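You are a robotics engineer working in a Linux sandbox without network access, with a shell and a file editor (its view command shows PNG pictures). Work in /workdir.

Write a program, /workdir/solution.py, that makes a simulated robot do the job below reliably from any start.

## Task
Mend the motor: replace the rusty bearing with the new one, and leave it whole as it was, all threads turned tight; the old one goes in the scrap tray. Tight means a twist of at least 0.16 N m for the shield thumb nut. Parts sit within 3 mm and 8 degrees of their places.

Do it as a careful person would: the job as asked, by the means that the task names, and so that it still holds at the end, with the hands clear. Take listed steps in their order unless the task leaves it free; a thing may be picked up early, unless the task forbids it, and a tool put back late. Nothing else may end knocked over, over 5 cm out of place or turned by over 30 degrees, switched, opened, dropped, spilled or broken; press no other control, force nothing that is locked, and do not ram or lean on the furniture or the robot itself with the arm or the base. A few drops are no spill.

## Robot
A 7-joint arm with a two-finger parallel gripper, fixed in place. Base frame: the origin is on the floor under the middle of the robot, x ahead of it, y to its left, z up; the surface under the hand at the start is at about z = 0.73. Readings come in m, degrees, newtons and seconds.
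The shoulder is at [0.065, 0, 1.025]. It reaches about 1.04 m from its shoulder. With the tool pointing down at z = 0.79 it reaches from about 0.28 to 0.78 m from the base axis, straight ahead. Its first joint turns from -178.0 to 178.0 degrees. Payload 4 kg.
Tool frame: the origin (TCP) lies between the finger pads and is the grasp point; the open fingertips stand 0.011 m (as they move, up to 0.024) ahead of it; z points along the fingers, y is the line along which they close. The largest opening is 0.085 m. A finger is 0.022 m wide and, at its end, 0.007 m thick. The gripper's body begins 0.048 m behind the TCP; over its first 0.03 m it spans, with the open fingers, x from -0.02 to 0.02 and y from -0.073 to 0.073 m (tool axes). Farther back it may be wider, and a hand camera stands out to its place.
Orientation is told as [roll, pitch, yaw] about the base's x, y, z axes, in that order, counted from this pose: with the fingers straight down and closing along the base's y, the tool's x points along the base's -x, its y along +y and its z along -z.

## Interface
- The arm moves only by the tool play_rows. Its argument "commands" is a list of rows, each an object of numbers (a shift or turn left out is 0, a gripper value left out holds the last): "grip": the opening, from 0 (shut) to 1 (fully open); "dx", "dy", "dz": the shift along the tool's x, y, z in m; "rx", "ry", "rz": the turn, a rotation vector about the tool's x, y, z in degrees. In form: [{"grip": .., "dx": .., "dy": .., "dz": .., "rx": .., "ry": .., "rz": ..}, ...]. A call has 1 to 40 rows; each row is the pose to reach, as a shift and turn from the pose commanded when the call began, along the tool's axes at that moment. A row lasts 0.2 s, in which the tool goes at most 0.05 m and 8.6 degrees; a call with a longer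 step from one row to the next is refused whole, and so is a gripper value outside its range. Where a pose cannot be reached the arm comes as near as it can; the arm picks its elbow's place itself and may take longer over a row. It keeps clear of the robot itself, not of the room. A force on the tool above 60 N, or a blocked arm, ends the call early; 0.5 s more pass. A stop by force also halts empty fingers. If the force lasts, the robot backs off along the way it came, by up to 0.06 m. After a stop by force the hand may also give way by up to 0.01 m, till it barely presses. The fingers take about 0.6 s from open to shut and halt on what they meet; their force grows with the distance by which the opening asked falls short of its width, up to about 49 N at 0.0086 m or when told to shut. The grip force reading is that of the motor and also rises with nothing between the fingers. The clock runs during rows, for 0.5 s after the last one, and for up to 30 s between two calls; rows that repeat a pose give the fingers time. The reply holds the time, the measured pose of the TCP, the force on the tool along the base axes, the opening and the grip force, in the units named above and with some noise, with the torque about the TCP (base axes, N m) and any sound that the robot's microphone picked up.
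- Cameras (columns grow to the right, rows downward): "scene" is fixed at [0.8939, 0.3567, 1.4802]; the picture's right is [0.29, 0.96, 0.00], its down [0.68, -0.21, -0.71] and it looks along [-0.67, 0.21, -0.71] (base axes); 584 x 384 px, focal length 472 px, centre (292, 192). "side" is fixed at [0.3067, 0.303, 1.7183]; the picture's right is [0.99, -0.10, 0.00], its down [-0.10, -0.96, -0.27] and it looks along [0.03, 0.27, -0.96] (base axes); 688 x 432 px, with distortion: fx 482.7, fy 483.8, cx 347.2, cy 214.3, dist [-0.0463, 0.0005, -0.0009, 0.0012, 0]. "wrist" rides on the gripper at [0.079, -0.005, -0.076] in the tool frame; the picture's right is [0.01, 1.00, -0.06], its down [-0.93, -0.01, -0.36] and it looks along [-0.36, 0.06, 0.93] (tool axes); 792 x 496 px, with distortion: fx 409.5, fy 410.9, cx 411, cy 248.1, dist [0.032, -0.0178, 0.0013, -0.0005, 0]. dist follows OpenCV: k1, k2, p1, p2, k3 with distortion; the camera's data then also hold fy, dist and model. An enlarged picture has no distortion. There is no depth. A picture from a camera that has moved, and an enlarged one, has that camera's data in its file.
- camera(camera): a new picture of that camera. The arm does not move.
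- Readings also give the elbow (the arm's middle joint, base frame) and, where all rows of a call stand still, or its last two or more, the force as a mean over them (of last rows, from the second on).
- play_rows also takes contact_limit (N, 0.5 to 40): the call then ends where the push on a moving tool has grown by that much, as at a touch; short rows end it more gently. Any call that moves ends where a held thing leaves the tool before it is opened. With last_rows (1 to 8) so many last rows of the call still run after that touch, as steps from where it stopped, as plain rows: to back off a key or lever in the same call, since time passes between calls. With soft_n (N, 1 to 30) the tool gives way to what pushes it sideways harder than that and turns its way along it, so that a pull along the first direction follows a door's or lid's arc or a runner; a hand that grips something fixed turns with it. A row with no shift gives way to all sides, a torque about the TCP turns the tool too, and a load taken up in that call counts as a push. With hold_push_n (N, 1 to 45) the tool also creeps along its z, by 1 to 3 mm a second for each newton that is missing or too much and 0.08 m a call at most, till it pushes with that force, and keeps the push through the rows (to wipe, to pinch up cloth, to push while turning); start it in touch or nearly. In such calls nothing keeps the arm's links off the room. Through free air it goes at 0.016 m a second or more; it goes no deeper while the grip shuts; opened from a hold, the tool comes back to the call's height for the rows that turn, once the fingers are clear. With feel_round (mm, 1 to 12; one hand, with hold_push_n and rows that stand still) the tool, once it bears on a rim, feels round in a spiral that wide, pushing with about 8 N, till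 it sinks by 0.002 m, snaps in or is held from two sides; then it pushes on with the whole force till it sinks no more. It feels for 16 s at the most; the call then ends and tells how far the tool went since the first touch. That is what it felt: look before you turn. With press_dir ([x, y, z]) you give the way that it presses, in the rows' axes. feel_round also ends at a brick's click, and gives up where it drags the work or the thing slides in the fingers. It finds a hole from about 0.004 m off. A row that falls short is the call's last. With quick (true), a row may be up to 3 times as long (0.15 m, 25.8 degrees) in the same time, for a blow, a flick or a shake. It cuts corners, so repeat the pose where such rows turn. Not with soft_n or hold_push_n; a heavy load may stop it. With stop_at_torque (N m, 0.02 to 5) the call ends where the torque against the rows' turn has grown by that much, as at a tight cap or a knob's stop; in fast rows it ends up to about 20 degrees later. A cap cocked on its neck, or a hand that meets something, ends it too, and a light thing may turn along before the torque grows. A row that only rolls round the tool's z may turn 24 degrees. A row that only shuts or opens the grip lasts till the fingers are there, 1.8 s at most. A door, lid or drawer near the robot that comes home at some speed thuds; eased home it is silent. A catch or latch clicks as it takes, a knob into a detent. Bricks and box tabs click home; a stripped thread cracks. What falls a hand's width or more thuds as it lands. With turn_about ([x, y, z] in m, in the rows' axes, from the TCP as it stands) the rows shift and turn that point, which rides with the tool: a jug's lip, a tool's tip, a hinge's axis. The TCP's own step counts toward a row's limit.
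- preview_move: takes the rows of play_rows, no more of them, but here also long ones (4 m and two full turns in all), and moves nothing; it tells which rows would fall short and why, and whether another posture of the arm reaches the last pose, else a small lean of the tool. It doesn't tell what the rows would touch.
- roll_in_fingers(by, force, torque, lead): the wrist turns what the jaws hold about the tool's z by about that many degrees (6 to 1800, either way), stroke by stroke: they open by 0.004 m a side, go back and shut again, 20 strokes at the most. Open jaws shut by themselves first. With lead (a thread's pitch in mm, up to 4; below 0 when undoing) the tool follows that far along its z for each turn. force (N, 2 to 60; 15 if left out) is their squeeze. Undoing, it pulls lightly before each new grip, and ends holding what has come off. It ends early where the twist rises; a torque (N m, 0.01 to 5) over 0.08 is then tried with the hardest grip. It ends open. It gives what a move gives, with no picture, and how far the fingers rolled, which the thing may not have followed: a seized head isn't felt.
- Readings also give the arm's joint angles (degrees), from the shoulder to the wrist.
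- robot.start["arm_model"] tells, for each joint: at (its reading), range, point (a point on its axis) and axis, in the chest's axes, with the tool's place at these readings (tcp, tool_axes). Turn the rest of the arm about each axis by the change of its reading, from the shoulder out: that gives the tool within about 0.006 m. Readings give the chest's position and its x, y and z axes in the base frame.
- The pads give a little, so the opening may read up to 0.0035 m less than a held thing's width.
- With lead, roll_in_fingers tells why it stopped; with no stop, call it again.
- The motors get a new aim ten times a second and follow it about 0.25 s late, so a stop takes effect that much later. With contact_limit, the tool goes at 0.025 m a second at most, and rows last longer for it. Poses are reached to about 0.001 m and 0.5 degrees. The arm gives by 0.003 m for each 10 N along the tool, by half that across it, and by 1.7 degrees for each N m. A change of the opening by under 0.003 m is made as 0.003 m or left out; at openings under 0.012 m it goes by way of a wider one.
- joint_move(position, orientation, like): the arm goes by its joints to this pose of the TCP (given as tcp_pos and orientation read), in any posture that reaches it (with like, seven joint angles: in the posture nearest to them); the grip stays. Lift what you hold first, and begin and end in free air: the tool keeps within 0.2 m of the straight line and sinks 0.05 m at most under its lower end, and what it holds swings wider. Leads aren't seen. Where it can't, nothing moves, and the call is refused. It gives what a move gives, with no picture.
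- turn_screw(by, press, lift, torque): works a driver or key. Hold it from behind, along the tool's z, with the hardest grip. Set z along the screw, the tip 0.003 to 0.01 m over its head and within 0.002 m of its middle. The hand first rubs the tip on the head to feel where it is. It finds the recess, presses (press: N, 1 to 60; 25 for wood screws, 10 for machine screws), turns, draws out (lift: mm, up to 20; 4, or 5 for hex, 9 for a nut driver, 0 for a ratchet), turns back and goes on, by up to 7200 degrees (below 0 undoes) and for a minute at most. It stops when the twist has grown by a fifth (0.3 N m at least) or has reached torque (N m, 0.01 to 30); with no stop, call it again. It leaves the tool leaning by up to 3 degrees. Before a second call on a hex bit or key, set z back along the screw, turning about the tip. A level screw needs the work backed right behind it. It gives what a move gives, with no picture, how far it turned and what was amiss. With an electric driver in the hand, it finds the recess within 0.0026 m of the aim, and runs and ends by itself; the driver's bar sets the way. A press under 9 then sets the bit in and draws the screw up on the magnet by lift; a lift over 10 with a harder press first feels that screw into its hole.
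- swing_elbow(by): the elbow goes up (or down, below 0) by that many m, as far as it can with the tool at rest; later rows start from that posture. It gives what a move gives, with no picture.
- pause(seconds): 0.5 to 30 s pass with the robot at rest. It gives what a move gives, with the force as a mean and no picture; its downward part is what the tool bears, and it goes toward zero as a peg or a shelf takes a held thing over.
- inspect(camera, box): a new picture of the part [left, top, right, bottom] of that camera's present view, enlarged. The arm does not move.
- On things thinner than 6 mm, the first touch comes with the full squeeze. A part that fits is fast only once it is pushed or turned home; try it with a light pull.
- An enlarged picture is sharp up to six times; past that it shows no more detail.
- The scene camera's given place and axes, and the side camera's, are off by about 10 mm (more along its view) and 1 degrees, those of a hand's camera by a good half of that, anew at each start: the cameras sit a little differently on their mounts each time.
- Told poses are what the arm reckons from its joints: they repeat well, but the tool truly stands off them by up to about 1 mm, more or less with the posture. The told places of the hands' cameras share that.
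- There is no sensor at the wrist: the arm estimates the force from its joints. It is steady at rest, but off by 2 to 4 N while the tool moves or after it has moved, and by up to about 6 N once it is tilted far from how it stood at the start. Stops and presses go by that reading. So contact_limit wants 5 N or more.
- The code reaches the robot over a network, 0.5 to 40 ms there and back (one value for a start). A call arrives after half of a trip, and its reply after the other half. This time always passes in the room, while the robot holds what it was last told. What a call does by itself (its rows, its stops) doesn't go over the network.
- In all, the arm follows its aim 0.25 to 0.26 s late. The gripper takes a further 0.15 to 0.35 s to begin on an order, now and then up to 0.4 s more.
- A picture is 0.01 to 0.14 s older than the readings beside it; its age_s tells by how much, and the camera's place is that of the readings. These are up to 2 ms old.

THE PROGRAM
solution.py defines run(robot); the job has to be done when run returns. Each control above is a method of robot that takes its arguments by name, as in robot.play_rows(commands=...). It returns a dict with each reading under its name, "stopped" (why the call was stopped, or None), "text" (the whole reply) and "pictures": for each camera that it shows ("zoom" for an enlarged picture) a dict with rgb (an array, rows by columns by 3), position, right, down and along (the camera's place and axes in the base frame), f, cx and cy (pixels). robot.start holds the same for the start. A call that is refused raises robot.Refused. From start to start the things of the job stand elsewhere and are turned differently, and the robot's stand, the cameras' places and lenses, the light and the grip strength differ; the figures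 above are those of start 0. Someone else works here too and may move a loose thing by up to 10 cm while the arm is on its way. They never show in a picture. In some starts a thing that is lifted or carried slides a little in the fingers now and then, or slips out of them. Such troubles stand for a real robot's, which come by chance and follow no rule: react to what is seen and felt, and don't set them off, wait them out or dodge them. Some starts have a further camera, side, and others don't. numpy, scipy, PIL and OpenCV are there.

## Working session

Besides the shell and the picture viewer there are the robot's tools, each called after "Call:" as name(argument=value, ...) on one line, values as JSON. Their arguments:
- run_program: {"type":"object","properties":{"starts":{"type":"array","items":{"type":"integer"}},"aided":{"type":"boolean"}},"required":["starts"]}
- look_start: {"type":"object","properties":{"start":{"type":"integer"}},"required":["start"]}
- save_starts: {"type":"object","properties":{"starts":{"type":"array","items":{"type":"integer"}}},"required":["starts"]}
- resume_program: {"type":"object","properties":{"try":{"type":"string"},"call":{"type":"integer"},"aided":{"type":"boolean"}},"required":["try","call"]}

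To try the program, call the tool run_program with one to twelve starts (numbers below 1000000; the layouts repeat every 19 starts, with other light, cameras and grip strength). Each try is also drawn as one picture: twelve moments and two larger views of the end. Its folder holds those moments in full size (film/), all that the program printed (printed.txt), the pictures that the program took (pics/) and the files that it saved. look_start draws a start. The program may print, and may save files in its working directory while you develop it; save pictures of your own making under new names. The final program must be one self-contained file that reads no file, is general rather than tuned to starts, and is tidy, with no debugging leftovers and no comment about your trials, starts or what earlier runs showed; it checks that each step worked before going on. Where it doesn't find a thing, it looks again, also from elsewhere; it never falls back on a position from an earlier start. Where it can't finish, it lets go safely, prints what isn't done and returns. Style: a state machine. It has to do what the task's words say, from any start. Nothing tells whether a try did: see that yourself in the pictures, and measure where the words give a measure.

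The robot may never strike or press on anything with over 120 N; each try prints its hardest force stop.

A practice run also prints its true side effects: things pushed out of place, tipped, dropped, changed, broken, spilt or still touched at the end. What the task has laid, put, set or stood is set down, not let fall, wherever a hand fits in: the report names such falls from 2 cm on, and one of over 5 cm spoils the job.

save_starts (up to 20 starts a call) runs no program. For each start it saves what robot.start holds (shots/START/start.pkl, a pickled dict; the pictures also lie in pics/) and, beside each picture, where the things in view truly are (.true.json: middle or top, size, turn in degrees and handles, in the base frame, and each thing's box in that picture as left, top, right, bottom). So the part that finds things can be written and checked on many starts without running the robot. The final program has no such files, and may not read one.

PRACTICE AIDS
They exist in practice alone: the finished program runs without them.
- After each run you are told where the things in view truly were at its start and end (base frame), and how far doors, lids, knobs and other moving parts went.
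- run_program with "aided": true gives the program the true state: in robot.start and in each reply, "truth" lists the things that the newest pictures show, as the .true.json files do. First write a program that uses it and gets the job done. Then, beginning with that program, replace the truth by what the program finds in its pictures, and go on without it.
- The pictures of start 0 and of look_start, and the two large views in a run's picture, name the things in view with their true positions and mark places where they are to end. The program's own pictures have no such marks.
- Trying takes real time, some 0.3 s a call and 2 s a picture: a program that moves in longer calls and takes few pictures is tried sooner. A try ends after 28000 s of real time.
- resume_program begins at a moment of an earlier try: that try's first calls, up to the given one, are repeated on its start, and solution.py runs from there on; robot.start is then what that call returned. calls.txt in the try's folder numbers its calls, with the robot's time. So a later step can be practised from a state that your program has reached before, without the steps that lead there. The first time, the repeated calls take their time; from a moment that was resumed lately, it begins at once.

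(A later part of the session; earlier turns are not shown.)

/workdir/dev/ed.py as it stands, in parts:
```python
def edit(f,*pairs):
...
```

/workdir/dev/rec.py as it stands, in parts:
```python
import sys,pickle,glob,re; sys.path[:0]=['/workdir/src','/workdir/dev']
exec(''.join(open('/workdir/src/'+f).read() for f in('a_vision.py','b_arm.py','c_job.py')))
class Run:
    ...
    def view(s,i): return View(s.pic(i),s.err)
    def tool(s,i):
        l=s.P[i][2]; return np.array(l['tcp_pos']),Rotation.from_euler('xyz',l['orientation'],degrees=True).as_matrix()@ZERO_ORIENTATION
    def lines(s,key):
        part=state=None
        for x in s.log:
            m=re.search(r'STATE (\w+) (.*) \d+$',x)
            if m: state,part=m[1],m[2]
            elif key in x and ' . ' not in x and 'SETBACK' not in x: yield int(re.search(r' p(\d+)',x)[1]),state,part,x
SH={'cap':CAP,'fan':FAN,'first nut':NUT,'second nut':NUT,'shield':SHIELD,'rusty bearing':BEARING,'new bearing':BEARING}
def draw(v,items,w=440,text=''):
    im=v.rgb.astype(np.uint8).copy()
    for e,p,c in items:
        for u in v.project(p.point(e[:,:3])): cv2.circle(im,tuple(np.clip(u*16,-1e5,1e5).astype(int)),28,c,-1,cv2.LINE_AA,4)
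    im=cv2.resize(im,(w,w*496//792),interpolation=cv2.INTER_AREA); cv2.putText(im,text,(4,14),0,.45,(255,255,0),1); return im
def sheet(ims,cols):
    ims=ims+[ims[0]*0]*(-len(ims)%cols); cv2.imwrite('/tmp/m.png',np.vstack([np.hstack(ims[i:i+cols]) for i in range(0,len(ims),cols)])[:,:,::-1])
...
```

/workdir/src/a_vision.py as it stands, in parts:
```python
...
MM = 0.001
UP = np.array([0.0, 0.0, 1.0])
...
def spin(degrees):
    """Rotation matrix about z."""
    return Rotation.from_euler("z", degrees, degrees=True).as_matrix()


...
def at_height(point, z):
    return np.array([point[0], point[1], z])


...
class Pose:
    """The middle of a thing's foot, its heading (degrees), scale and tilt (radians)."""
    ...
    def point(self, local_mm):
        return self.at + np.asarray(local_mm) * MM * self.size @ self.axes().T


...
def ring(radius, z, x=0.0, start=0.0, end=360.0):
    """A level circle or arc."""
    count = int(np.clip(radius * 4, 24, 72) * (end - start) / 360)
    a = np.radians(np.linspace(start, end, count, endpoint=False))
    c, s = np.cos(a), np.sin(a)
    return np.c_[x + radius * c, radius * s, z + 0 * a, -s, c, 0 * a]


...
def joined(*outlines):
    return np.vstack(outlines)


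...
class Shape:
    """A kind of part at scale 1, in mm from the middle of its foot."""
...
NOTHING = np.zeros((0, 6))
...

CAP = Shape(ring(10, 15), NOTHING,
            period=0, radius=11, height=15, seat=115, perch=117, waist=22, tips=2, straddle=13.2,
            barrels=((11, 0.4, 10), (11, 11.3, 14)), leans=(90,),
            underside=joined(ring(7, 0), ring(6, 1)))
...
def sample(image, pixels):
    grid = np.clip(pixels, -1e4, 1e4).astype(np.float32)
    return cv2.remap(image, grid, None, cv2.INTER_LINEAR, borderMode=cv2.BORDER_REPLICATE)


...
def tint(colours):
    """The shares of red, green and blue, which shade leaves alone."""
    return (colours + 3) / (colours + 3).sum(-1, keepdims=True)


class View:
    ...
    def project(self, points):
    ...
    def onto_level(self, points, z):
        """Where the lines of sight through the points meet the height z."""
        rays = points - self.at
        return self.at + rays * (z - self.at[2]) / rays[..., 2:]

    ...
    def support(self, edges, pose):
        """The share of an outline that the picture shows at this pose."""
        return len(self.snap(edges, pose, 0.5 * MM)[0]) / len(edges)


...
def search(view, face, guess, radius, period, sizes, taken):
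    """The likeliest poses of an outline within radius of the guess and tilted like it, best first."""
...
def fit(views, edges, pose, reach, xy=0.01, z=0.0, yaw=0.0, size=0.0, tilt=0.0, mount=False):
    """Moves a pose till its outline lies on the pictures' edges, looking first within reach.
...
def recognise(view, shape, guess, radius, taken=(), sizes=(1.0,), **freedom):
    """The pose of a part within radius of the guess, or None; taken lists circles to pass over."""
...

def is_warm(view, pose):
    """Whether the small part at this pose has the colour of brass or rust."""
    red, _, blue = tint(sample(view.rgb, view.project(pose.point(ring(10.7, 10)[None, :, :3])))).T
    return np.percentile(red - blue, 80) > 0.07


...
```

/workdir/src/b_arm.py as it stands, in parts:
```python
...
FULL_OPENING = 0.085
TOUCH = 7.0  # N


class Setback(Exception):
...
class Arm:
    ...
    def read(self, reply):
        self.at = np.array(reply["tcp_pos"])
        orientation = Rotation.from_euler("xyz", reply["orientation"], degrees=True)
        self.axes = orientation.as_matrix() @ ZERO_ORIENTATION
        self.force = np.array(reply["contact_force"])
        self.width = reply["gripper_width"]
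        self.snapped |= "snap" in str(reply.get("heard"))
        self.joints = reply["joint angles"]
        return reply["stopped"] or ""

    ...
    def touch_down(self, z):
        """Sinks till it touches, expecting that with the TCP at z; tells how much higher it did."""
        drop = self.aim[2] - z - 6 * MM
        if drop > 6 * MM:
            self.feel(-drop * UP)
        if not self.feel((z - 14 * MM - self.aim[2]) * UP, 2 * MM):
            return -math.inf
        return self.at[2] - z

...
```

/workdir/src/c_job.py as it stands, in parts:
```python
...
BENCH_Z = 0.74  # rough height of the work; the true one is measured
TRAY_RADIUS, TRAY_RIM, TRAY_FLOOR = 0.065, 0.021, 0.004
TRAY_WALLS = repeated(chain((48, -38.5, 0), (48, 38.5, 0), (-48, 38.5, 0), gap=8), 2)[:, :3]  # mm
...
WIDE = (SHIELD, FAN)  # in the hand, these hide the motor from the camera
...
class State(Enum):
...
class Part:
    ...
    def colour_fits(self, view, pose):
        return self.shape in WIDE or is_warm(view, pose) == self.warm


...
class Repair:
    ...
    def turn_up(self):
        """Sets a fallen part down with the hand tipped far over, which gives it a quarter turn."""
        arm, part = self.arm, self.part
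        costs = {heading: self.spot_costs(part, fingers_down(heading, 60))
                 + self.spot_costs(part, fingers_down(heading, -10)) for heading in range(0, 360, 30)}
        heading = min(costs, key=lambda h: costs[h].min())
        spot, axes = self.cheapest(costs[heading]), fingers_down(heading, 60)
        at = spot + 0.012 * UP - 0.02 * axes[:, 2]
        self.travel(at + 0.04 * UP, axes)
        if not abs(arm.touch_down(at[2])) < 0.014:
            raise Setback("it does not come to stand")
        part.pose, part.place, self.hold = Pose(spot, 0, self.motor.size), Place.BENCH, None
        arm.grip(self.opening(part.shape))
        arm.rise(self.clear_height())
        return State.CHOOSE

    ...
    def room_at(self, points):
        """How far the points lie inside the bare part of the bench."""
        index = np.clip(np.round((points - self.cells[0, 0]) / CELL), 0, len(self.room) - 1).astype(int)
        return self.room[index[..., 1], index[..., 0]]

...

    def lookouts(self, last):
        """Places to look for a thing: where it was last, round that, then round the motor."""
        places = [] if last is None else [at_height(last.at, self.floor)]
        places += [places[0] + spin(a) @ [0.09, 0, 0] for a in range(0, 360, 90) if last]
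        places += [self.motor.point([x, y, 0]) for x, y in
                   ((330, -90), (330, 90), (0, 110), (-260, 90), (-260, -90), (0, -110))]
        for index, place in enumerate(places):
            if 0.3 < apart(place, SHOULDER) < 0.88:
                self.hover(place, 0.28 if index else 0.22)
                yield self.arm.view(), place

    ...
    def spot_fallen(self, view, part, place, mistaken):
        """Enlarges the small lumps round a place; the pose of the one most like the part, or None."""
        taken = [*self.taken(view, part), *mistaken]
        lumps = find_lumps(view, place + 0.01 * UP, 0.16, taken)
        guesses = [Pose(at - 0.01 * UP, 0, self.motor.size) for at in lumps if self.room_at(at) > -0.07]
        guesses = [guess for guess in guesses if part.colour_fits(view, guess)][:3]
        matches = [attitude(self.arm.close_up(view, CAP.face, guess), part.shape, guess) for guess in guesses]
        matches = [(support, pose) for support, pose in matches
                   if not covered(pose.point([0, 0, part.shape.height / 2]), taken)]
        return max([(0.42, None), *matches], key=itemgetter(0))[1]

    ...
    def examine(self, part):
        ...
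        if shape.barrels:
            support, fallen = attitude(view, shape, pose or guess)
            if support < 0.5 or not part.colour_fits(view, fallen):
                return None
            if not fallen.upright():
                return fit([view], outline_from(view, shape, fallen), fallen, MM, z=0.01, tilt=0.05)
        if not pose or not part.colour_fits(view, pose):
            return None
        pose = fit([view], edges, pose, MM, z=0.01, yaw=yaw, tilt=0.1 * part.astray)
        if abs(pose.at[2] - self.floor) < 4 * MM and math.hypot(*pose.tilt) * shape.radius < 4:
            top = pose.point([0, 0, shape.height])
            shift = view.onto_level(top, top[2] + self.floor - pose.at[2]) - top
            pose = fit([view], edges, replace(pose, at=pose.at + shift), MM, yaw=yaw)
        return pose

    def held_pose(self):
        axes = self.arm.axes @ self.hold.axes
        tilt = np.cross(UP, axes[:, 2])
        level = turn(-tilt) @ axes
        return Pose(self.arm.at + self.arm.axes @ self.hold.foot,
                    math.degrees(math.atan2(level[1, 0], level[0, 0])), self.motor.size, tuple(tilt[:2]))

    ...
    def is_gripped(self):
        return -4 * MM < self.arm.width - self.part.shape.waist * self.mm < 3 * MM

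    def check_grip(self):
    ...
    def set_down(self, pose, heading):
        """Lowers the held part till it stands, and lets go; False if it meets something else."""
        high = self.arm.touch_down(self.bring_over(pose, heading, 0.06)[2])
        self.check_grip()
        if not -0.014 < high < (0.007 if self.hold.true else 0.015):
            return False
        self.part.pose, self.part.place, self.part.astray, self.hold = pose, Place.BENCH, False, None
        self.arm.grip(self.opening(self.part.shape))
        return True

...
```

```bash
cd /workdir && grep -h "held thing left" runs/0{25,30}_*/log.txt | grep ' \. ' | cut -c1-170; python3 - <<'E'
exec(open('/workdir/dev/rec.py').read())
r=Run('030_start207')
print(r.R[115][2]['text'][:900]); print(r.R[115][1]['commands'][-1], {k:v for k,v in r.R[115][1].items() if k!='commands'})
sheet([draw(r.view(i),[],520,str(i)) for i in (33,34,35,36)],2)
E
```

```text
 342  581.0 p73      . play_ 4 177.1,551.5,837.1 o 0.0,0.1,-168.3 F -1.8,-2.1,-2.2 w 18.8 0.1 j3 -10 stopped in row 4: the held thing left the too  
 347  619.2 p73      . play_ 5 361.5,594.1,838.5 o 0.1,0.1,-175.8 F -1.3,-1.0,3.0 w 19.9 0.0 j3 -9 stopped in row 5: the held thing left the too  
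 339  579.0 p73      . play_ 4 264.8,527.2,834.1 o 0.0,0.1,-166.8 F -0.2,-0.4,1.7 w 14.5 0.1 j3 -12 stopped in row 4: the held thing left the too  
 351  593.3 p73      . play_ 4 321.7,-491.9,840.1 o 0.2,-0.1,75.2 F -0.1,-0.8,0.6 w 18.8 0.1 j3 -4 stopped in row 4: the held thing left the too  
 341  595.6 p67      . play_ 4 428.9,430.9,841.3 o 0.0,0.2,165.7 F -1.6,-0.6,2.8 w 18.9 1.2 j3 -10 stopped in row 1: the held thing left the too  
 269  481.2 p60      . play_ 9 518.8,426.6,950.3 o -0.8,1.4,-176.8 F -0.8,-1.0,1.6 w 0.0 60.8 j3 -14 stopped in row 6: the held thing left the too thud 
 210  417.9 p45      . play_ 11 448.1,490.0,803.2 o 0.2,0.0,176.0 F 0.0,-1.3,-0.2 w 0.0 73.2 j3 -3 stopped in row 6: the held thing left the too  
 375  622.4 p84      . play_ 5 429.2,-314.5,889.8 o 0.1,0.0,76.1 F 0.9,2.1,-1.1 w 13.6 2.8 j3 -10 stopped in row 4: the held thing left the too  
 352  603.0 p73      . play_ 2 257.4,577.3,841.2 o -0.4,0.4,-173.4 F 0.2,-0.4,2.2 w 19.3 0.5 j3 -12 stopped in row 2: the held thing left the too  
 364  614.7 p73      . play_ 4 259.4,575.0,840.6 o -0.6,0.2,-173.4 F 1.4,0.5,1.4 w 28.0 0.0 j3 -12 stopped in row 4: the held thing left the too  
 343  581.3 p75      . play_ 4 426.6,431.5,841.2 o 0.0,0.1,165.5 F 0.2,0.1,2.2 w 21.5 0.1 j3 -11 stopped in row 4: the held thing left the too  
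 114  127.7 p33      . play_ 6 123.7,366.6,957.3 o -0.2,0.1,175.8 F 2.5,-1.3,-1.1 w 0.0 35.9 j3 7 stopped in row 6: the held thing left the too thud 
 657 1329.2 p111     . play_ 6 123.6,366.4,957.4 o 0.1,0.1,176.0 F 3.3,-1.2,0.1 w 0.0 34.8 j3 -0 stopped in row 6: the held thing left the too thud 
 756 1439.0 p132     . play_ 2 311.1,455.0,900.7 o -0.3,0.5,175.4 F -1.4,-2.7,4.9 w 12.8 0.2 j3 1 stopped in row 2: the held thing left the too snap 
 295  530.9 p65      . play_ 9 455.7,442.3,943.6 o -0.4,0.1,-175.6 F -1.6,-0.5,-0.9 w 0.0 33.8 j3 -16 stopped in row 5: the held thing left the too thud 
 386  650.0 p82      . play_ 4 332.7,478.6,840.0 o -0.3,0.1,-175.8 F -1.4,0.7,2.5 w 19.9 0.0 j3 -10 stopped in row 4: the held thing left the too  
 241  435.0 p56      . play_ 6 60.3,604.7,920.8 o 0.1,0.2,-170.8 F -1.3,-0.7,-1.9 w 5.6 2.1 j3 -22 stopped in row 6: the held thing left the too thud 
 416  665.0 p90      . play_ 9 133.9,518.0,918.0 o 0.1,-0.1,-171.0 F 0.4,0.4,0.1 w 0.0 39.4 j3 -11 stopped in row 5: the held thing left the too thud 
 702 1269.0 p120     . play_ 3 86.4,636.7,908.1 o -0.2,-0.1,-166.3 F 0.7,1.9,0.8 w 13.3 0.0 j3 -6 stopped in row 3: the held thing left the too  
 358  621.8 p73      . play_ 4 451.2,467.0,835.3 o 0.2,-0.1,171.8 F 2.7,-1.6,0.5 w 20.7 0.0 j3 -0 stopped in row 4: the held thing left the too  
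t: 120.1
tcp_pos: [0.1639, 0.3543, 0.8101]
orientation: [0.1, 0.1, -175.4]
contact_force: [-1.8, -0.8, 0.4]
wrist_torque: [0.04, -0.39, -0.15]
gripper_width: 0.0441
grip_force: 0.0
joint angles: [73.6, 29.8, 0.1, 119.5, 0.2, 30.7, -69.1]
elbow: [0.124, 0.1991, 1.39]
joints allow a turn about the tool's z of: [150.0, -310.0]
chest position: [0.0001, -0.0001, 1.025]
chest axes: [[1.0, 0.0, 0.0], [0.0, 1.0, 0.0], [0.0, 0.0, 1.0]]
stops so far: 1, the hardest at 95 N
stopped in row 11: the force on the tool passed its limit at 95 N (the readings are from after the stop); the commanded pose is now the measured one
{'dx': 0.0, 'dy': 0.0, 'dz': 0.054, 'rx': 0.0, 'ry': 0.0, 'rz': 0.0} {'contact_limit': 7.0}
```

View /tmp/m.png

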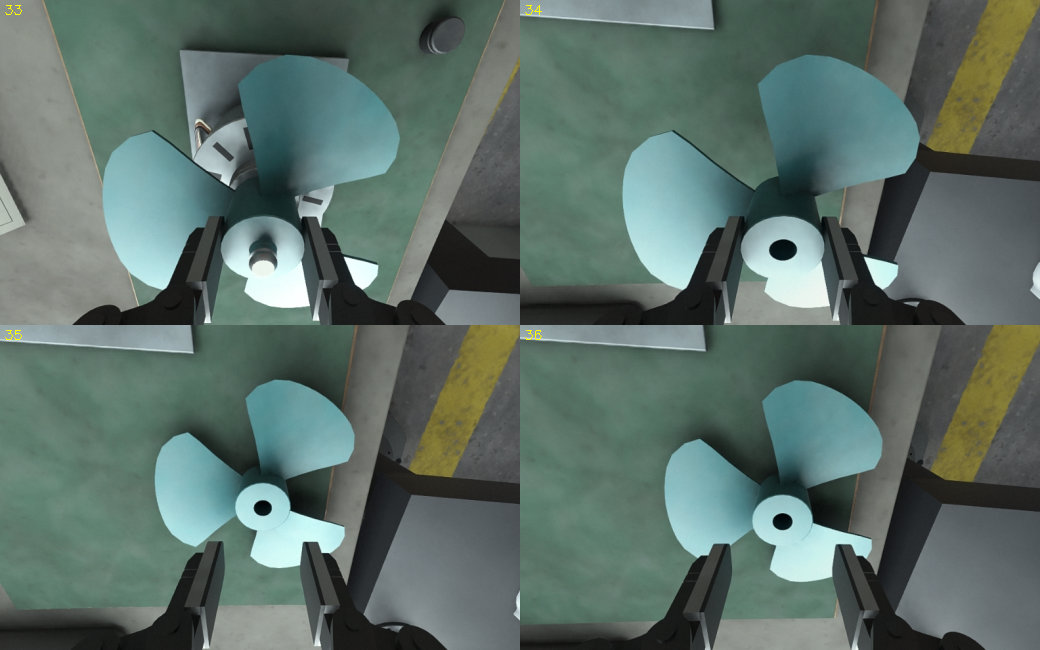

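```bash
cd /workdir && awk '/STATE fetch cap/{f=1} f' runs/030_start205/log.txt | head -32 | cut -c1-165; echo ...; awk '/does not go on/{f=1} f' runs/030_start205/log.txt | grep -v ' \. ' | cut -c1-140 | head -50; awk '/does not go on/{f=1} f' runs/030_start205/log.txt | grep stopped | cut -c1-120 | head
```

```text
 600 1100.4 p109 STATE fetch cap 1989
 601 1101.5 p109     . play_ 1 363.4,474.8,923.8 o 0.1,0.0,-176.7 F 1.1,0.1,-2.4 w 33.6 0.0 j3 2   
 602 1103.0 p109     . play_ 5 498.7,455.1,968.6 o 0.1,-0.1,-176.7 F 0.6,-0.9,-1.0 w 33.6 0.0 j3 2   
 603 1103.7 p109     . joint 0 498.5,455.1,968.7 o 0.1,0.0,-176.7 F 0.1,-0.7,-1.1 w 33.6 0.0 j3 2   
 604 1104.7 p109     . pause 0 499.1,455.6,969.1 o 0.1,0.0,-176.7 F -0.7,-0.7,-0.5 w 33.6 0.1 j3 2   
 608 1104.7 p113   spot_fallen (492.0,455.3,729.6|0.0|0.9689|0.0,0.0) []
 609 1109.5 p113     . play_ 9 491.6,455.3,923.4 o 0.0,-0.1,113.1 F 1.7,0.8,0.4 w 33.6 0.1 j3 16   
 610 1113.1 p113     . play_ 3 492.1,454.9,848.9 o 0.1,-0.1,113.4 F -0.6,1.5,-1.4 w 33.6 0.1 j3 15   
 611 1114.1 p113     . pause 0 492.2,455.2,849.6 o 0.0,-0.1,113.4 F -0.8,1.5,-1.3 w 33.6 0.1 j3 15   
 613 1114.1 p115   locate (499.2,451.9,756.8|0.0|0.9689|0.0,0.0) []
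 614 1116.2 p115     . play_ 3 491.8,455.5,924.0 o 0.0,-0.1,113.3 F 1.5,0.0,-1.6 w 33.6 0.0 j3 16   
 615 1118.5 p115     . play_ 9 499.5,451.8,832.2 o 0.1,-0.3,-176.6 F 0.6,0.0,0.9 w 33.6 0.1 j3 0   
 616 1119.2 p115     . play_ 1 499.2,452.1,832.5 o 0.0,-0.3,-176.7 F 0.7,0.1,1.1 w 33.6 0.1 j3 0   
 617 1121.9 p115     . play_ 11 499.3,452.0,782.7 o 0.0,-0.2,-176.7 F 2.7,0.6,1.6 w 33.6 0.1 j3 0   
 618 1123.2 p115     . play_ 1 499.4,451.9,782.5 o 0.1,-0.3,-176.7 F 2.4,0.3,1.2 w 20.8 73.3 j3 0   
 619 1124.2 p115     . pause 0 499.4,451.9,782.5 o 0.1,-0.2,-176.7 F 2.3,0.3,0.9 w 20.8 73.1 j3 0   
 621 1124.2 p117   measure_hold foot -0.1,-0.0,25.7  true True []
 622 1125.9 p117     . play_ 5 499.3,451.9,925.3 o 0.0,-0.2,-176.7 F 2.1,1.1,-2.1 w 20.8 73.5 j3 0   
 622 1125.9 p117 STATE mount cap 2023
 623 1127.2 p117     . play_ 4 363.8,474.8,925.3 o 0.0,0.0,-176.8 F 2.4,0.4,-1.2 w 20.8 74.1 j3 -0   
 624 1128.3 p117     . pause 0 363.0,475.0,925.8 o -0.1,-0.1,-176.7 F 2.0,0.5,-1.5 w 20.8 73.9 j3 -0   
 626 1128.3 p119   locate_motor (363.3,475.2,749.1|3.4|0.9689|0.0,0.0) []
 627 1129.2 p119     . play_ 1 363.3,475.4,909.9 o -0.1,-0.1,-176.7 F 1.2,-0.9,1.0 w 20.8 73.4 j3 -0   
 628 1130.2 p119     . pause 0 363.3,475.3,910.0 o -0.1,-0.1,-176.7 F 1.1,-0.9,1.1 w 20.8 73.6 j3 -0   
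 630 1130.2 p121   measure_hold foot -0.1,-0.0,25.7  true True []
 631 1131.6 p121     . play_ 4 363.8,475.2,894.3 o -0.1,-0.1,-176.7 F 1.4,-0.6,0.9 w 20.8 73.1 j3 -0   
 632 1133.0 p121     . play_ 11 363.9,475.4,894.2 o -0.1,-0.1,-176.7 F 1.7,-0.8,0.5 w 20.8 73.6 j3 -0 stopped in row 4: the force on the tool chang  
 633 1133.7 p121     . play_ 1 363.8,475.1,896.5 o -0.1,-0.1,-176.7 F 1.1,-0.7,-2.1 w 20.8 73.9 j3 -0   
 634 1134.4 p121     . play_ 1 363.9,475.2,896.5 o -0.1,-0.1,-176.7 F 1.0,-0.7,-2.3 w 20.8 73.9 j3 -0   
 635 1135.9 p121     . play_ 12 364.1,475.3,894.3 o -0.1,-0.1,-176.7 F 0.0,0.1,-1.3 w 20.8 73.4 j3 -0 stopped in row 5: the force on the tool chang  
 636 1136.6 p121     . play_ 1 364.1,475.2,896.2 o -0.1,-0.1,-176.7 F 0.1,0.5,-3.2 w 20.8 73.7 j3 -0   
 637 1137.3 p121     . play_ 1 364.1,475.3,896.1 o -0.1,-0.1,-176.7 F 0.0,0.7,-3.2 w 20.8 73.9 j3 -0   
...
 680 1179.4 p121 SETBACK mount it does not go on
 680 1179.4 p121 STATE recover cap 2211
 682 1181.0 p121 STATE park cap 2215
 688 1185.2 p123   measure_hold foot -0.1,-0.0,25.7  true True []
 690 1189.4 p123 SETBACK park it does not come to stand
 690 1189.4 p123 STATE recover cap 2231
 692 1191.6 p123 STATE park cap 2236
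 698 1197.1 p125   measure_hold foot -0.1,-0.0,25.7  true True []
 700 1201.0 p125 SETBACK park it does not come to stand
 700 1201.0 p125 STATE recover cap 2252
 702 1203.4 p125 STATE park cap 2257
 708 1208.8 p127   measure_hold foot 1.0,-0.0,24.5 SLID true True []
 712 1210.6 p129   measure_hold foot 1.0,-0.0,24.5  true True []
 714 1214.9 p129 SETBACK park it does not come to stand
 714 1214.9 p129 STATE recover cap 2276
 716 1217.3 p129 STATE park cap 2280
 723 1224.3 p131   measure_hold foot 1.0,-0.0,24.5  true False []
 729 1232.0 p132 STATE choose cap 2303
 729 1232.0 p132 STATE fetch cap 2303
 740 1245.9 p135   locate (163.9,462.3,749.1|3.4|0.9689|0.0,0.0) []
 746 1252.2 p137   measure_hold foot -0.4,-0.0,25.5  true True []
 747 1254.0 p137 STATE mount cap 2326
 751 1256.9 p139   locate_motor (363.1,475.3,749.1|3.4|0.9689|0.0,0.0) []
 755 1258.7 p141   measure_hold foot -0.4,-0.0,25.5  true True []
 758 1263.2 p141 STATE secure cap 2342
 763 1268.7 p141   feel_for 0.90
 769 1274.0 p141 STATE choose cap 2361
 769 1274.0 p141 STATE inspect  2361
 774 1279.7 p142   locate_tray (639.2,397.0,770.1|3.2|1.0000|0.0,0.0) []
 778 1283.2 p144   locate_motor (363.2,475.4,749.1|3.4|0.9689|0.0,0.0) []
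 690 1189.4 p123     . play_ 11 498.9,456.3,782.5 o -0.1,0.1,-176.8 F 2.0,1.4,-0.3 w 20.8 73.3 j3 0 stopped in row 4: th
 700 1201.0 p125     . play_ 11 219.3,343.1,782.3 o -0.1,0.1,-176.8 F 1.6,-1.3,2.0 w 20.8 73.5 j3 -2 stopped in row 3: t
 713 1213.8 p129     . play_ 11 174.4,394.4,782.4 o 0.0,-0.7,-106.5 F 1.6,-1.2,1.8 w 20.8 73.3 j3 -14 stopped in row 11:
 714 1214.9 p129     . play_ 12 174.3,394.5,782.4 o 0.0,-0.7,-106.5 F 1.6,-1.2,3.2 w 20.8 73.6 j3 -14 stopped in row 3: 
 724 1227.5 p131     . play_ 11 163.7,462.9,782.5 o 0.0,-0.8,-36.8 F 1.5,0.4,1.8 w 20.8 73.5 j3 -11 stopped in row 11: t
 725 1228.8 p131     . play_ 12 163.7,462.9,782.5 o 0.0,-0.8,-36.8 F 2.0,0.8,1.6 w 20.8 73.9 j3 -11 stopped in row 4: th
 757 1262.1 p141     . play_ 11 363.1,475.3,886.6 o -0.1,-0.1,-176.6 F 1.4,0.1,2.3 w 20.8 73.5 j3 20 stopped in row 7: t
 763 1268.7 p141     . play_ 12 363.5,475.9,899.9 o -0.1,-0.1,-176.6 F 0.1,0.2,1.4 w 12.4 0.0 j3 20 stopped in row 7: th
```

```bash
cd /workdir && awk '/STATE fetch new bearing/{f=1} f' runs/030_start210/log.txt | head -30 | cut -c1-150; echo ...; awk '/does not go on/{f=1} f' runs/030_start210/log.txt | grep -v ' \. ' | cut -c1-140 | head -16
```

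```text
 280  524.1 p60  STATE fetch new bearing 813
 281  525.0 p60      . play_ 1 366.8,609.9,970.7 o -1.6,1.1,-166.1 F -0.7,1.8,-1.4 w 44.7 0.1 j3 2   
 282  526.8 p60      . play_ 5 240.7,491.2,971.1 o -0.2,0.3,-166.2 F -0.1,1.9,0.0 w 44.7 0.1 j3 0   
 283  527.9 p60      . pause 0 240.7,491.2,971.2 o -0.2,0.3,-166.2 F 0.0,1.9,-0.1 w 44.7 0.0 j3 0   
 285  530.6 p61      . play_ 9 236.7,487.1,932.9 o 0.2,0.0,-96.1 F -0.2,0.8,-0.3 w 44.7 0.1 j3 -17   
 286  536.1 p61      . play_ 4 237.4,486.9,807.9 o 0.2,0.1,-96.1 F 0.2,0.2,-0.8 w 44.7 0.1 j3 -15   
 287  537.2 p61      . pause 0 237.4,486.9,807.9 o 0.2,0.1,-96.1 F 0.4,0.4,-0.7 w 44.7 0.0 j3 -15   
 289  537.2 p63    locate (236.4,487.9,741.7|0.0|1.0260|0.0,0.0) []
 290  538.2 p63      . play_ 1 236.1,488.3,808.0 o 0.2,0.1,-96.0 F 0.3,-0.2,-1.4 w 44.7 0.0 j3 -15   
 291  540.5 p63      . play_ 9 236.3,487.5,765.8 o 0.2,0.1,-96.0 F -1.3,-0.3,1.9 w 44.7 0.1 j3 -14   
 292  542.2 p63      . play_ 1 236.2,487.5,765.9 o 0.2,0.0,-96.0 F -1.3,-0.3,2.0 w 32.8 31.8 j3 -14   
 293  543.2 p63      . pause 0 236.2,487.5,765.9 o 0.2,0.0,-96.0 F -1.4,-0.2,2.0 w 32.8 31.6 j3 -14   
 295  543.2 p65    measure_hold foot 0.4,0.0,24.2  true True []
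 296  545.3 p65      . play_ 6 236.4,488.0,933.8 o 0.2,0.1,-96.1 F -1.2,1.5,-1.9 w 32.8 31.7 j3 -17   
 296  545.3 p65  STATE mount new bearing 836
 297  547.6 p65      . play_ 9 86.3,636.0,933.1 o -0.2,0.2,-166.2 F -0.6,2.2,-2.1 w 32.8 31.6 j3 0   
 298  548.7 p65      . pause 0 86.2,635.6,933.6 o -0.3,0.2,-166.0 F -0.8,2.1,-2.2 w 32.8 31.7 j3 0   
 300  548.7 p67    locate_motor (86.2,636.0,750.9|13.8|1.0260|0.0,0.0) []
 301  549.8 p67      . play_ 1 85.6,636.3,918.5 o 0.0,0.0,-166.1 F -0.3,2.4,-1.0 w 32.8 32.2 j3 -0   
 302  550.8 p67      . pause 0 85.8,635.9,917.0 o 0.1,-0.1,-166.1 F -0.4,2.1,-1.3 w 32.8 32.1 j3 -0   
 304  550.8 p69    measure_hold foot 0.4,0.0,24.2  true True []
 305  552.1 p69      . play_ 3 85.8,636.4,905.0 o 0.1,-0.1,-166.1 F -1.1,1.7,-0.8 w 32.8 32.0 j3 -0   
 306  553.8 p69      . play_ 11 87.3,636.2,901.7 o 0.2,0.0,-166.1 F 0.3,1.3,0.3 w 32.8 31.4 j3 0 stopped in row 6: the force on the tool chang  
 307  554.5 p69      . play_ 1 87.3,636.2,901.8 o 0.2,0.0,-166.1 F 0.9,1.9,-2.9 w 32.8 32.2 j3 0   
 308  555.3 p69      . play_ 1 87.3,636.2,901.8 o 0.2,0.0,-166.1 F 0.8,1.9,-3.0 w 32.8 32.0 j3 0   
 309  556.8 p69      . play_ 10 87.3,636.2,901.7 o 0.1,0.0,-166.1 F -0.3,1.8,-0.1 w 32.8 31.9 j3 0 stopped in row 5: the force on the tool chang  
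 310  557.5 p69      . play_ 1 87.3,636.2,901.8 o 0.2,0.0,-166.1 F 0.7,1.9,-4.1 w 32.8 31.6 j3 0   
 311  558.3 p69      . play_ 1 87.3,636.2,901.8 o 0.2,0.0,-166.1 F 0.8,1.7,-4.4 w 32.8 31.4 j3 0   
 312  559.9 p69      . play_ 10 87.3,636.2,901.8 o 0.2,0.1,-166.1 F 1.0,0.7,-1.2 w 32.8 31.3 j3 0 stopped in row 5: the force on the tool chang  
 313  560.6 p69      . play_ 1 87.3,636.2,901.8 o 0.2,0.1,-166.1 F 1.1,1.5,-4.1 w 32.8 31.5 j3 0   
...
 354  603.5 p69  SETBACK mount it does not go on
 354  603.5 p69  STATE recover new bearing 970
 356  605.2 p69  STATE park new bearing 973
 362  611.2 p71    measure_hold foot 0.4,0.0,24.2  true True []
 368  619.3 p72  STATE choose new bearing 993
 368  619.3 p72  STATE fetch new bearing 993
 378  630.7 p75    locate (259.6,675.7,750.9|13.8|1.0260|0.0,0.0) []
 384  636.7 p77    measure_hold foot 0.5,0.0,25.2  true True []
 386  639.1 p77  STATE mount new bearing 1016
 390  642.7 p79    locate_motor (85.8,635.7,750.9|13.7|1.0260|0.0,0.0) []
 394  644.8 p81    measure_hold foot 0.5,0.0,25.2  true True []
 417  697.8 p81  STATE secure new bearing 1170
 422  703.2 p81    feel_for 0.62
 436  718.4 p81  STATE choose new bearing 1203
 436  718.4 p81  STATE fetch shield 1203
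 442  722.2 p83    locate_motor (85.8,636.2,750.9|13.8|1.0260|0.0,0.0) []
```

```bash
cd /workdir && python3 - <<'E'
import json,glob
for f in sorted(glob.glob('shots/*/pics/*.true.json'))[:45]:
    d=json.load(open(f))
    d=d if isinstance(d,list) else d.get('things',d)
    b=[t for t in d if 'board' in t['name']]; m=[t for t in d if t['name']=='fan motor']; n=[t for t in d if t['name']=='new bearing']
    if b and m and n and 'scene' in f: print(f.split('/')[1],b[0]['size'],b[0]['centre'][2],m[0]['centre'][2]-m[0]['size'][2]/2, n[0]['centre'][2]-n[0]['size'][2]/2)
exec(open('/workdir/dev/rec.py').read())
r=Run('030_start205')
p=Pose(np.array([.4992,.4519,.7568]),0,.9689); q=Pose(np.array([.4990,.4560,.7491]),0,.9689)
sheet([draw(r.view(i),[(CAP.face[::3],p,(255,0,0)),(CAP.face[::3],q,(0,255,0))][:2*(i!=110)],520,str(i)) for i in (110,111,115,117)],2)
E
```

```text
0 [0.656, 0.326, 0.012] 0.736 0.7425 0.742
10 [0.647, 0.317, 0.011] 0.743 0.7485 0.748
11 [0.65, 0.322, 0.011] 0.743 0.7485 0.748
12 [0.697, 0.326, 0.012] 0.74 0.746 0.746
13 [0.679, 0.327, 0.012] 0.737 0.7430000000000001 0.7425
17 [0.671, 0.328, 0.012] 0.738 0.744 0.744
18 [0.679, 0.312, 0.011] 0.729 0.7345 0.7345
19 [0.656, 0.326, 0.012] 0.736 0.7425 0.742
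2 [0.651, 0.327, 0.011] 0.734 0.74 0.74
21 [0.651, 0.327, 0.011] 0.734 0.74 0.74
```

View /tmp/m.png

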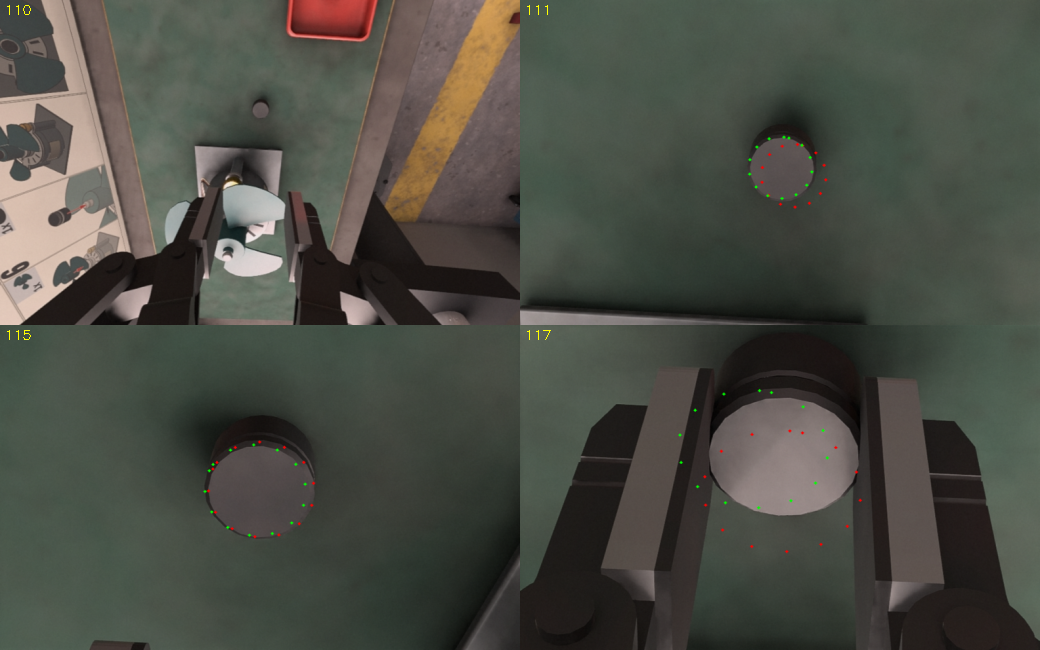

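```bash
cd /workdir && cat > /tmp/t.py <<'E'
exec(open('/workdir/dev/rec.py').read())
def warm(view,pose):
    red, _, blue = tint(sample(view.rgb, view.project(pose.point(ring(10.7, 10)[None, :, :3])))).T
    return round(float(np.percentile(red - blue, 80)),3)
r=Run('030_start205')
q=Pose(np.array([.4990,.4560,.7491]),0,.9689)
v=r.view(110)
p=recognise(v,CAP,q,.16,z=.005); print(p and p.at, p and v.support(CAP.face,p), p and warm(v,p))
p=fit([v],CAP.face,q,3*MM,z=.005); print(p.at, v.support(CAP.face,p), v.support(CAP.face,q), warm(v,p))
# all runs: support at the expected place in the first look of each fetch
import os
for d in sorted(glob.glob('/workdir/runs/030_*')+glob.glob('/workdir/runs/025_*')):
    r=Run(os.path.basename(d)); out=[]; start=None
    for x in r.log:
        m=re.search(r' p(\d+) +STATE fetch (.*) \d+$',x)
        if m: start=int(m[1]),m[2]
        elif start and '  locate (' in x and SH[start[1]] not in WIDE:
            pose=r.pose(x); i=int(re.search(r' p(\d+)',x)[1]); sh=SH[start[1]]; v=r.view(start[0]+1)
            p=fit([v],sh.face,pose,3*MM,z=.005)
            out.append(f"{start[1][:3]} n{i-start[0]} s{v.support(sh.face,p):.2f} w{warm(v,p):.2f}/{warm(r.view(i),pose):.2f}"); start=None
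    print(d[-3:],' | '.join(out))
E
python3 /tmp/t.py
```

```text
[0.49900556 0.4554847  0.74983852] 1.0 0.072
[0.49900556 0.4554847  0.74983852] 1.0 1.0 0.072
100 new n3 s1.00 w-0.17/-0.21 | fir n3 s1.00 w0.23/0.28 | sec n3 s1.00 w0.23/0.27 | cap n3 s1.00 w0.01/-0.01
101 new n3 s0.99 w-0.15/-0.19 | fir n3 s1.00 w0.20/0.23 | sec n3 s1.00 w0.20/0.26 | cap n3 s1.00 w-0.00/-0.01
102 new n3 s1.00 w-0.22/-0.23 | fir n3 s1.00 w0.21/0.26 | sec n3 s1.00 w0.15/0.25 | cap n3 s1.00 w-0.00/-0.00
103 new n3 s1.00 w-0.17/-0.19 | fir n6 s0.00 w-0.06/0.33 | sec n3 s1.00 w0.19/0.31 | cap n3 s1.00 w-0.02/0.01
104 new n3 s1.00 w-0.19/-0.20 | fir n3 s1.00 w0.24/0.27 | sec n3 s1.00 w0.22/0.27 | cap n3 s1.00 w0.01/-0.01
105 new n3 s1.00 w-0.20/-0.19 | fir n6 s0.00 w-0.04/0.24 | sec n3 s1.00 w0.23/0.30 | sec n3 s1.00 w0.17/0.25 | cap n3 s1.00 w-0.02/-0.01
106 new n3 s1.00 w-0.13/-0.10 | fir n3 s1.00 w0.26/0.25 | sec n3 s1.00 w0.27/0.26 | cap n3 s1.00 w0.06/0.02
107 new n3 s1.00 w-0.16/-0.18 | fir n3 s1.00 w0.22/0.24 | sec n3 s1.00 w0.23/0.27 | cap n3 s1.00 w0.00/-0.00
108 new n3 s1.00 w-0.17/-0.19 | fir n3 s1.00 w0.23/0.26 | sec n3 s1.00 w0.23/0.27 | cap n3 s1.00 w-0.01/-0.01
109 new n3 s1.00 w-0.19/-0.27 | fir n3 s1.00 w0.17/0.32 | sec n3 s1.00 w0.16/0.31 | cap n3 s1.00 w-0.03/0.03
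110 rus n3 s0.69 w0.17/0.19 | new n3 s1.00 w-0.19/-0.21 | fir n3 s1.00 w0.24/0.31 | sec n3 s1.00 w0.25/0.27 | cap n3 s1.00 w-0.01/-0.02
111 fir n3 s1.00 w0.17/0.25 | new n7 s0.01 w-0.04/-0.19 | new n3 s1.00 w-0.19/-0.20 | fir n3 s1.00 w0.18/0.25 | sec n3 s0.98 w0.19/0.23 | cap n3 s1.00 w0.01/-0.01
200 new n3 s1.00 w-0.11/-0.13 | fir n3 s1.00 w0.23/0.32 | sec n3 s1.00 w0.27/0.33 | cap n3 s1.00 w0.07/0.05
201 new n3 s1.00 w-0.18/-0.18 | fir n3 s1.00 w0.24/0.26 | sec n3 s1.00 w0.30/0.29 | cap n3 s1.00 w0.04/0.02
202 new n3 s1.00 w-0.18/-0.14 | fir n3 s1.00 w0.22/0.28 | sec n3 s1.00 w0.20/0.29 | cap n3 s1.00 w0.03/0.06
203 new n3 s1.00 w-0.12/-0.12 | fir n3 s1.00 w0.22/0.27 | sec n3 s1.00 w0.24/0.26 | cap n3 s1.00 w0.05/0.03
204 new n3 s1.00 w-0.14/-0.25 | fir n3 s1.00 w0.27/0.37 | sec n3 s1.00 w0.27/0.35 | cap n7 s1.00 w0.08/0.06
205 new n3 s1.00 w-0.13/-0.14 | fir n3 s1.00 w0.26/0.33 | sec n3 s1.00 w0.23/0.30 | cap n6 s1.00 w0.07/0.07 | cap n3 s1.00 w0.05/0.04
206 new n3 s1.00 w-0.22/-0.17 | fir n3 s1.00 w0.25/0.36 | sec n3 s1.00 w0.23/0.34 | cap n3 s1.00 w-0.01/0.03
207 rus n4 s0.35 w0.14/0.17 | new n3 s1.00 w-0.17/-0.15 | fir n3 s1.00 w0.17/0.25 | fir n3 s1.00 w0.19/0.26 | sec n3 s1.00 w0.18/0.27 | cap n3 s1.00 w-0.01/0.03
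208 new n3 s1.00 w-0.17/-0.13 | fir n3 s1.00 w0.21/0.27 | sec n3 s1.00 w0.23/0.29 | cap n3 s1.00 w0.04/0.03
209 new n3 s1.00 w-0.15/-0.18 | fir n3 s1.00 w0.20/0.24 | fir n14 s0.16 w-0.03/-0.03 | fir n12 s0.17 w-0.03/-0.03 | fir n12 s0.20 w-0.03/-0.03 | fir n11 s0.22 w-0.03/-0.03 | fir n12 s0.11 w-0.03/-0.03 | fir n12 s0.16 w-0.03/-0.03
210 new n3 s1.00 w-0.15/-0.31 | new n3 s1.00 w-0.17/-0.21 | fir n3 s1.00 w0.21/0.31 | sec n3 s1.00 w0.23/0.34 | cap n3 s1.00 w0.03/0.00
211 new n3 s1.00 w-0.16/-0.14 | fir n3 s1.00 w0.18/0.28 | fir n3 s0.98 w0.18/0.26 | sec n3 s0.98 w0.23/0.28 | cap n3 s1.00 w-0.00/0.00
```

```bash
cd /workdir && cat > /tmp/t.py <<'E'
exec(open('/workdir/dev/rec.py').read())
import os
for d in sorted(glob.glob('/workdir/runs/030_*')+glob.glob('/workdir/runs/025_*')):
    r=Run(os.path.basename(d)); out=[]; fl=r.motor.at[2]; mm=r.motor.size*MM
    for i,state,part,x in r.lines('  locate ('):
        if d.endswith('209') and i>92: continue
        sh=SH[part]; v=r.view(i); pose=r.pose(x); yaw=3*bool(sh.period)
        e=joined(sh.face,sh.detail,ring(11,14) if sh is CAP else NOTHING)
        free=fit([v],e,pose,MM,z=.01,yaw=yaw); top=free.point([0,0,sh.height]); h=sh.height*mm
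        ps=[fit([v],e,replace(free,at=v.onto_level(top,l+h)-h*UP),MM,yaw=yaw) for l in (fl,fl-.0115)]
        out.append(f"{part[:3]} {(free.at[2]-fl)*1000:.0f} "+'/'.join(f"{v.support(e,p)*100:.0f}" for p in (*ps,free)))
    for i,state,part,x in r.lines('  measure_hold'):
        if part=='cap':
            v=r.view(i); at,ax=r.tool(i); foot=np.array(eval(x.split('foot ')[1].split()[0]))/1000; e=joined(CAP.face,ring(11,14))
            p=fit([v],e,Pose(at+ax@foot,0,r.motor.size),2.5*MM,xy=.003,z=.003,tilt=.1); out.append(f"h{v.support(e,p)*100:.0f}")
    print(d[-3:],' | '.join(out))
E
python3 /tmp/t.py
```

```text
100 new -0 100/45/100 | shi -0 88/19/89 | fir 0 100/50/100 | sec 0 100/42/100 | fan 0 86/18/86 | cap -1 96/67/96 | h89 | h93 | h95 | h96
101 new -0 100/47/100 | shi -1 82/18/88 | fir -0 100/38/100 | sec -0 100/42/100 | fan -0 89/19/89 | cap -0 99/67/99 | h93 | h92 | h98 | h98
102 new 0 100/47/100 | shi 0 89/19/89 | fir 1 100/42/100 | sec 1 100/44/100 | fan 0 86/20/86 | cap 0 95/63/93 | h87 | h76 | h76 | h87 | h86
103 new -0 100/46/100 | shi -1 82/22/88 | fir -0 100/45/100 | sec 0 100/45/100 | fan -0 86/20/86 | cap -1 100/67/100 | h90 | h93 | h98 | h96
104 new -0 100/43/100 | shi -0 90/19/90 | fir 0 100/42/100 | sec -0 100/39/100 | fan -0 88/20/88 | cap -0 95/64/96 | h82 | h61 | h57 | h58 | h93 | h95
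105 new 0 100/49/100 | shi -0 90/21/90 | fir 0 94/44/94 | sec 0 100/48/100 | sec 0 100/48/100 | fan 0 88/19/87 | cap -0 96/68/96 | h89 | h90 | h96 | h94
106 new -0 100/47/100 | shi -1 85/23/86 | fir 0 100/47/100 | sec 0 100/45/100 | fan -0 88/17/88 | cap -1 96/70/96 | h92 | h81 | h88 | h92
107 new -0 100/46/100 | shi -1 85/22/88 | fir 0 100/42/100 | sec 0 100/52/100 | fan 0 88/19/88 | cap -1 95/67/93 | h77 | h92 | h93 | h89 | h87
108 new -0 100/34/100 | shi -1 86/25/87 | fir -0 100/48/100 | sec -0 100/47/100 | fan 0 86/19/87 | cap -1 98/69/98 | h79 | h81 | h95 | h93
109 new 1 99/51/99 | shi -0 92/21/92 | fir 0 100/47/100 | sec 1 100/45/100 | fan 0 86/18/87 | cap -0 98/67/98 | h80 | h83 | h93 | h94
110 rus 0 95/52/94 | new -0 100/49/100 | shi -1 84/20/88 | fir -0 100/48/100 | sec -0 100/45/100 | fan 0 88/17/88 | cap -1 96/67/96 | h89 | h89 | h88 | h87
111 fir -0 100/44/100 | new -0 100/45/100 | new -0 100/46/100 | shi -0 85/23/86 | fir -0 100/44/100 | sec -0 100/44/100 | fan 0 87/19/87 | cap -1 95/68/95 | h90 | h94 | h95 | h92 | h90
200 new 0 100/51/100 | shi -0 87/20/88 | shi 0 85/19/85 | shi -0 88/19/88 | shi -0 88/19/89 | fir 0 100/47/100 | sec 1 100/42/100 | fan 0 88/18/89 | fan 1 85/17/88 | cap -0 99/68/99 | h92 | h88 | h90 | h90
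201 new 0 100/49/100 | shi -0 87/21/89 | fir 1 100/45/100 | sec 0 100/52/100 | fan 1 85/22/85 | cap -0 90/68/93 | h89 | h86 | h94 | h90
202 new 0 100/47/100 | shi -0 86/20/87 | fir 0 100/47/100 | sec 0 100/44/100 | fan 0 86/20/86 | cap -0 89/67/90 | h88 | h93 | h92 | h94 | h95 | h90
203 new -0 100/44/100 | shi -1 83/24/88 | fir -0 100/42/100 | sec -0 100/45/100 | fan -0 88/18/88 | cap -1 96/67/96 | h86 | h89 | h87 | h93 | h92
204 new -0 99/56/99 | shi -1 84/19/92 | fir -0 100/50/100 | sec -0 100/52/100 | fan -0 89/21/90 | cap -1 100/70/100 | h77 | h82 | h98 | h96
205 new 0 100/45/100 | shi -0 87/22/88 | fir 1 100/45/100 | sec 0 100/47/100 | fan 0 88/19/88 | cap 7 89/57/75 | cap -0 98/67/99 | h87 | h89 | h71 | h64 | h69 | h69 | h77 | h81 | h63 | h88 | h87
206 fan 0 88/18/88 | new 0 100/46/100 | shi -0 88/20/89 | fir -0 100/39/100 | sec 0 100/42/100 | fan 0 88/18/88 | fan 0 88/18/88 | fan 0 87/18/88 | cap -0 94/65/94 | h88 | h94 | h94 | h94 | h92 | h88
207 rus 7 57/39/98 | new -0 100/49/100 | shi -0 87/17/87 | fir 0 100/38/100 | fir 0 100/41/100 | sec -0 100/41/100 | fan 0 87/17/86 | cap -0 96/65/99 | h86 | h95 | h93 | h94 | h90 | h93
208 new -0 99/48/99 | shi -1 81/20/89 | fir -0 100/48/100 | sec -0 100/48/100 | fan -0 87/17/88 | cap -1 96/69/95 | h92 | h92 | h92 | h92
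209 shi 2 48/18/64 | new -0 100/48/100 | shi -1 87/21/91 | fir -0 100/48/100 | h82 | h81 | h63 | h62
210 new -9 52/98/100 | new 0 100/46/100 | shi -0 89/21/89 | fir 0 100/52/100 | sec 0 100/50/100 | fan 0 86/20/86 | cap -0 99/67/99 | h80 | h85 | h96 | h93
211 new 1 100/47/100 | shi 0 85/21/85 | fir 1 100/39/100 | fir 0 92/39/94 | sec 1 100/44/100 | fan 1 85/19/86 | cap 0 100/64/100 | h87 | h89 | h96 | h95
```

```bash
cd /workdir && cat > /tmp/e3.py <<'E'
import sys; sys.path.insert(0,'/workdir/dev')
from ed import edit
edit('a_vision.py',
('CAP = Shape(ring(10, 15), NOTHING,','CAP = Shape(ring(10, 15), ring(11, 14),'),
('''def is_warm(view, pose):
    """Whether the small part at this pose has the colour of brass or rust."""''','''def warmth(view, pose):
    """How far the colour of the small part at this pose leans to that of brass or rust."""'''),
('''    return np.percentile(red - blue, 80) > 0.07''','''    return np.percentile(red - blue, 80)'''))
edit('b_arm.py',
('''        self.width = reply["gripper_width"]
''','''        self.width, self.squeeze = reply["gripper_width"], reply["grip_force"]
'''))
edit('c_job.py',
('''        return self.shape in WIDE or is_warm(view, pose) == self.warm
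''','''        """The two ranges overlap, since the light may have any cast."""
        low, high = (0.07, 1) if self.warm else (-1, 0.14)
        return self.shape in WIDE or low < warmth(view, pose) < high
'''),
('''TRAY_RADIUS, TRAY_RIM,''','''BOARD = 0.0115  # thickness of the board that the work stands on
TRAY_RADIUS, TRAY_RIM,'''),
('''        pose = fit([view], edges, pose, MM, z=0.01, yaw=yaw, tilt=0.1 * part.astray)
''','''    def held_pose(''','''        pose = fit([view], edges, pose, MM, z=0.01, yaw=yaw, tilt=0.1 * part.astray)
        matches, height = [(view.support(edges, pose) - 0.1, pose)], shape.height * self.mm
        for level in (self.floor, self.floor - BOARD):
            foot = view.onto_level(pose.point([0, 0, shape.height]), level + height) - height * UP
            standing = fit([view], edges, Pose(foot, pose.yaw, pose.size), MM, yaw=yaw)
            matches.append((view.support(edges, standing), standing))
        return max(matches, key=itemgetter(0))[1]

'''),
('''        if not -0.014 < high < (0.007 if self.hold.true else 0.015):
''','''        if abs(high) > LEEWAY:
'''),
('''        if not abs(arm.touch_down(at[2])) < 0.014:
''','''        if abs(arm.touch_down(at[2])) > LEEWAY:
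'''),
('''        return -4 * MM < self.arm.width - self.part.shape.waist * self.mm < 3 * MM
''','''        return self.arm.squeeze > 5 and -4 * MM < self.arm.width - self.part.shape.waist * self.mm < 3 * MM
'''),
('''    def lookouts(self, last):''','''        for index, place in enumerate(places):''','''    def lookouts(self, last):
        """Places to look for a thing: where it was last, round that, then ever farther round the motor."""
        places = [] if last is None else [at_height(last.at, self.floor)]
        places += [places[0] + spin(a) @ [0.09, 0, 0] for a in range(0, 360, 90) if last]
        places += [self.motor.point([x, side * y, 0])
                   for y in (100, 300) for x in (270, 0, -250, 480, -460) for side in (-1, 1)]
'''),
('''        guesses = [Pose(at - 0.01 * UP, 0, self.motor.size) for at in lumps if self.room_at(at) > -0.07]
''','''        off_board = 0.07 + 0.2 * self.setbacks[State.FETCH, part]
        guesses = [Pose(at - 0.01 * UP, 0, self.motor.size) for at in lumps if self.room_at(at) > -off_board]
'''),
)
edit('b_arm.py',
('''TOUCH = 7.0  # N
''','''TOUCH = 7.0  # N
LEEWAY = 0.014  # how far from the expected height a touch may come
'''),
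('(z - 14 * MM - self.aim[2])','(z - LEEWAY - self.aim[2])'))
E
python3 /tmp/e3.py && ./build.sh final && awk 'length>110' solution.py; ./build.sh
grep -v ' \. ' runs/030_start209/log.txt | awk '/SETBACK mount/{f=1} f' | head -16 | cut -c1-120
python3 - <<'E'
exec(open('/workdir/dev/rec.py').read())
r=Run('030_start209')
p=Pose(np.array([.169,.818,.735]),0,1)
sheet([draw(r.view(i),[(ring(25,10)[::3],p,(255,0,0))],400,str(i)) for i in (89,90,91,99,100,101,102,103,104)],3)
E
```

```text
1556 solution.py
1616 solution.py
 416  665.0 p90  SETBACK mount stopped in row 5: the held thing left the tool; the commanded pose is now the measured on
 416  665.0 p90  STATE recover first nut 1190
 418  666.8 p90  STATE choose first nut 1194
 418  666.8 p90  STATE fetch first nut 1194
 424  670.2 p92    spot_fallen None []
 427  674.4 p93    spot_fallen None []
 430  677.4 p94    spot_fallen None []
 433  680.4 p95    spot_fallen None []
 436  683.3 p96    spot_fallen None []
 440  688.2 p98    spot_fallen None []
 444  693.2 p100   spot_fallen None []
 447  699.1 p101   spot_fallen None []
 450  702.7 p102   spot_fallen None []
 453  706.8 p103   spot_fallen None []
 456  710.5 p104   spot_fallen None []
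 456  710.5 p104   locate (134.0,517.8,741.8|9.0|0.9615|0.0,0.0) []
```

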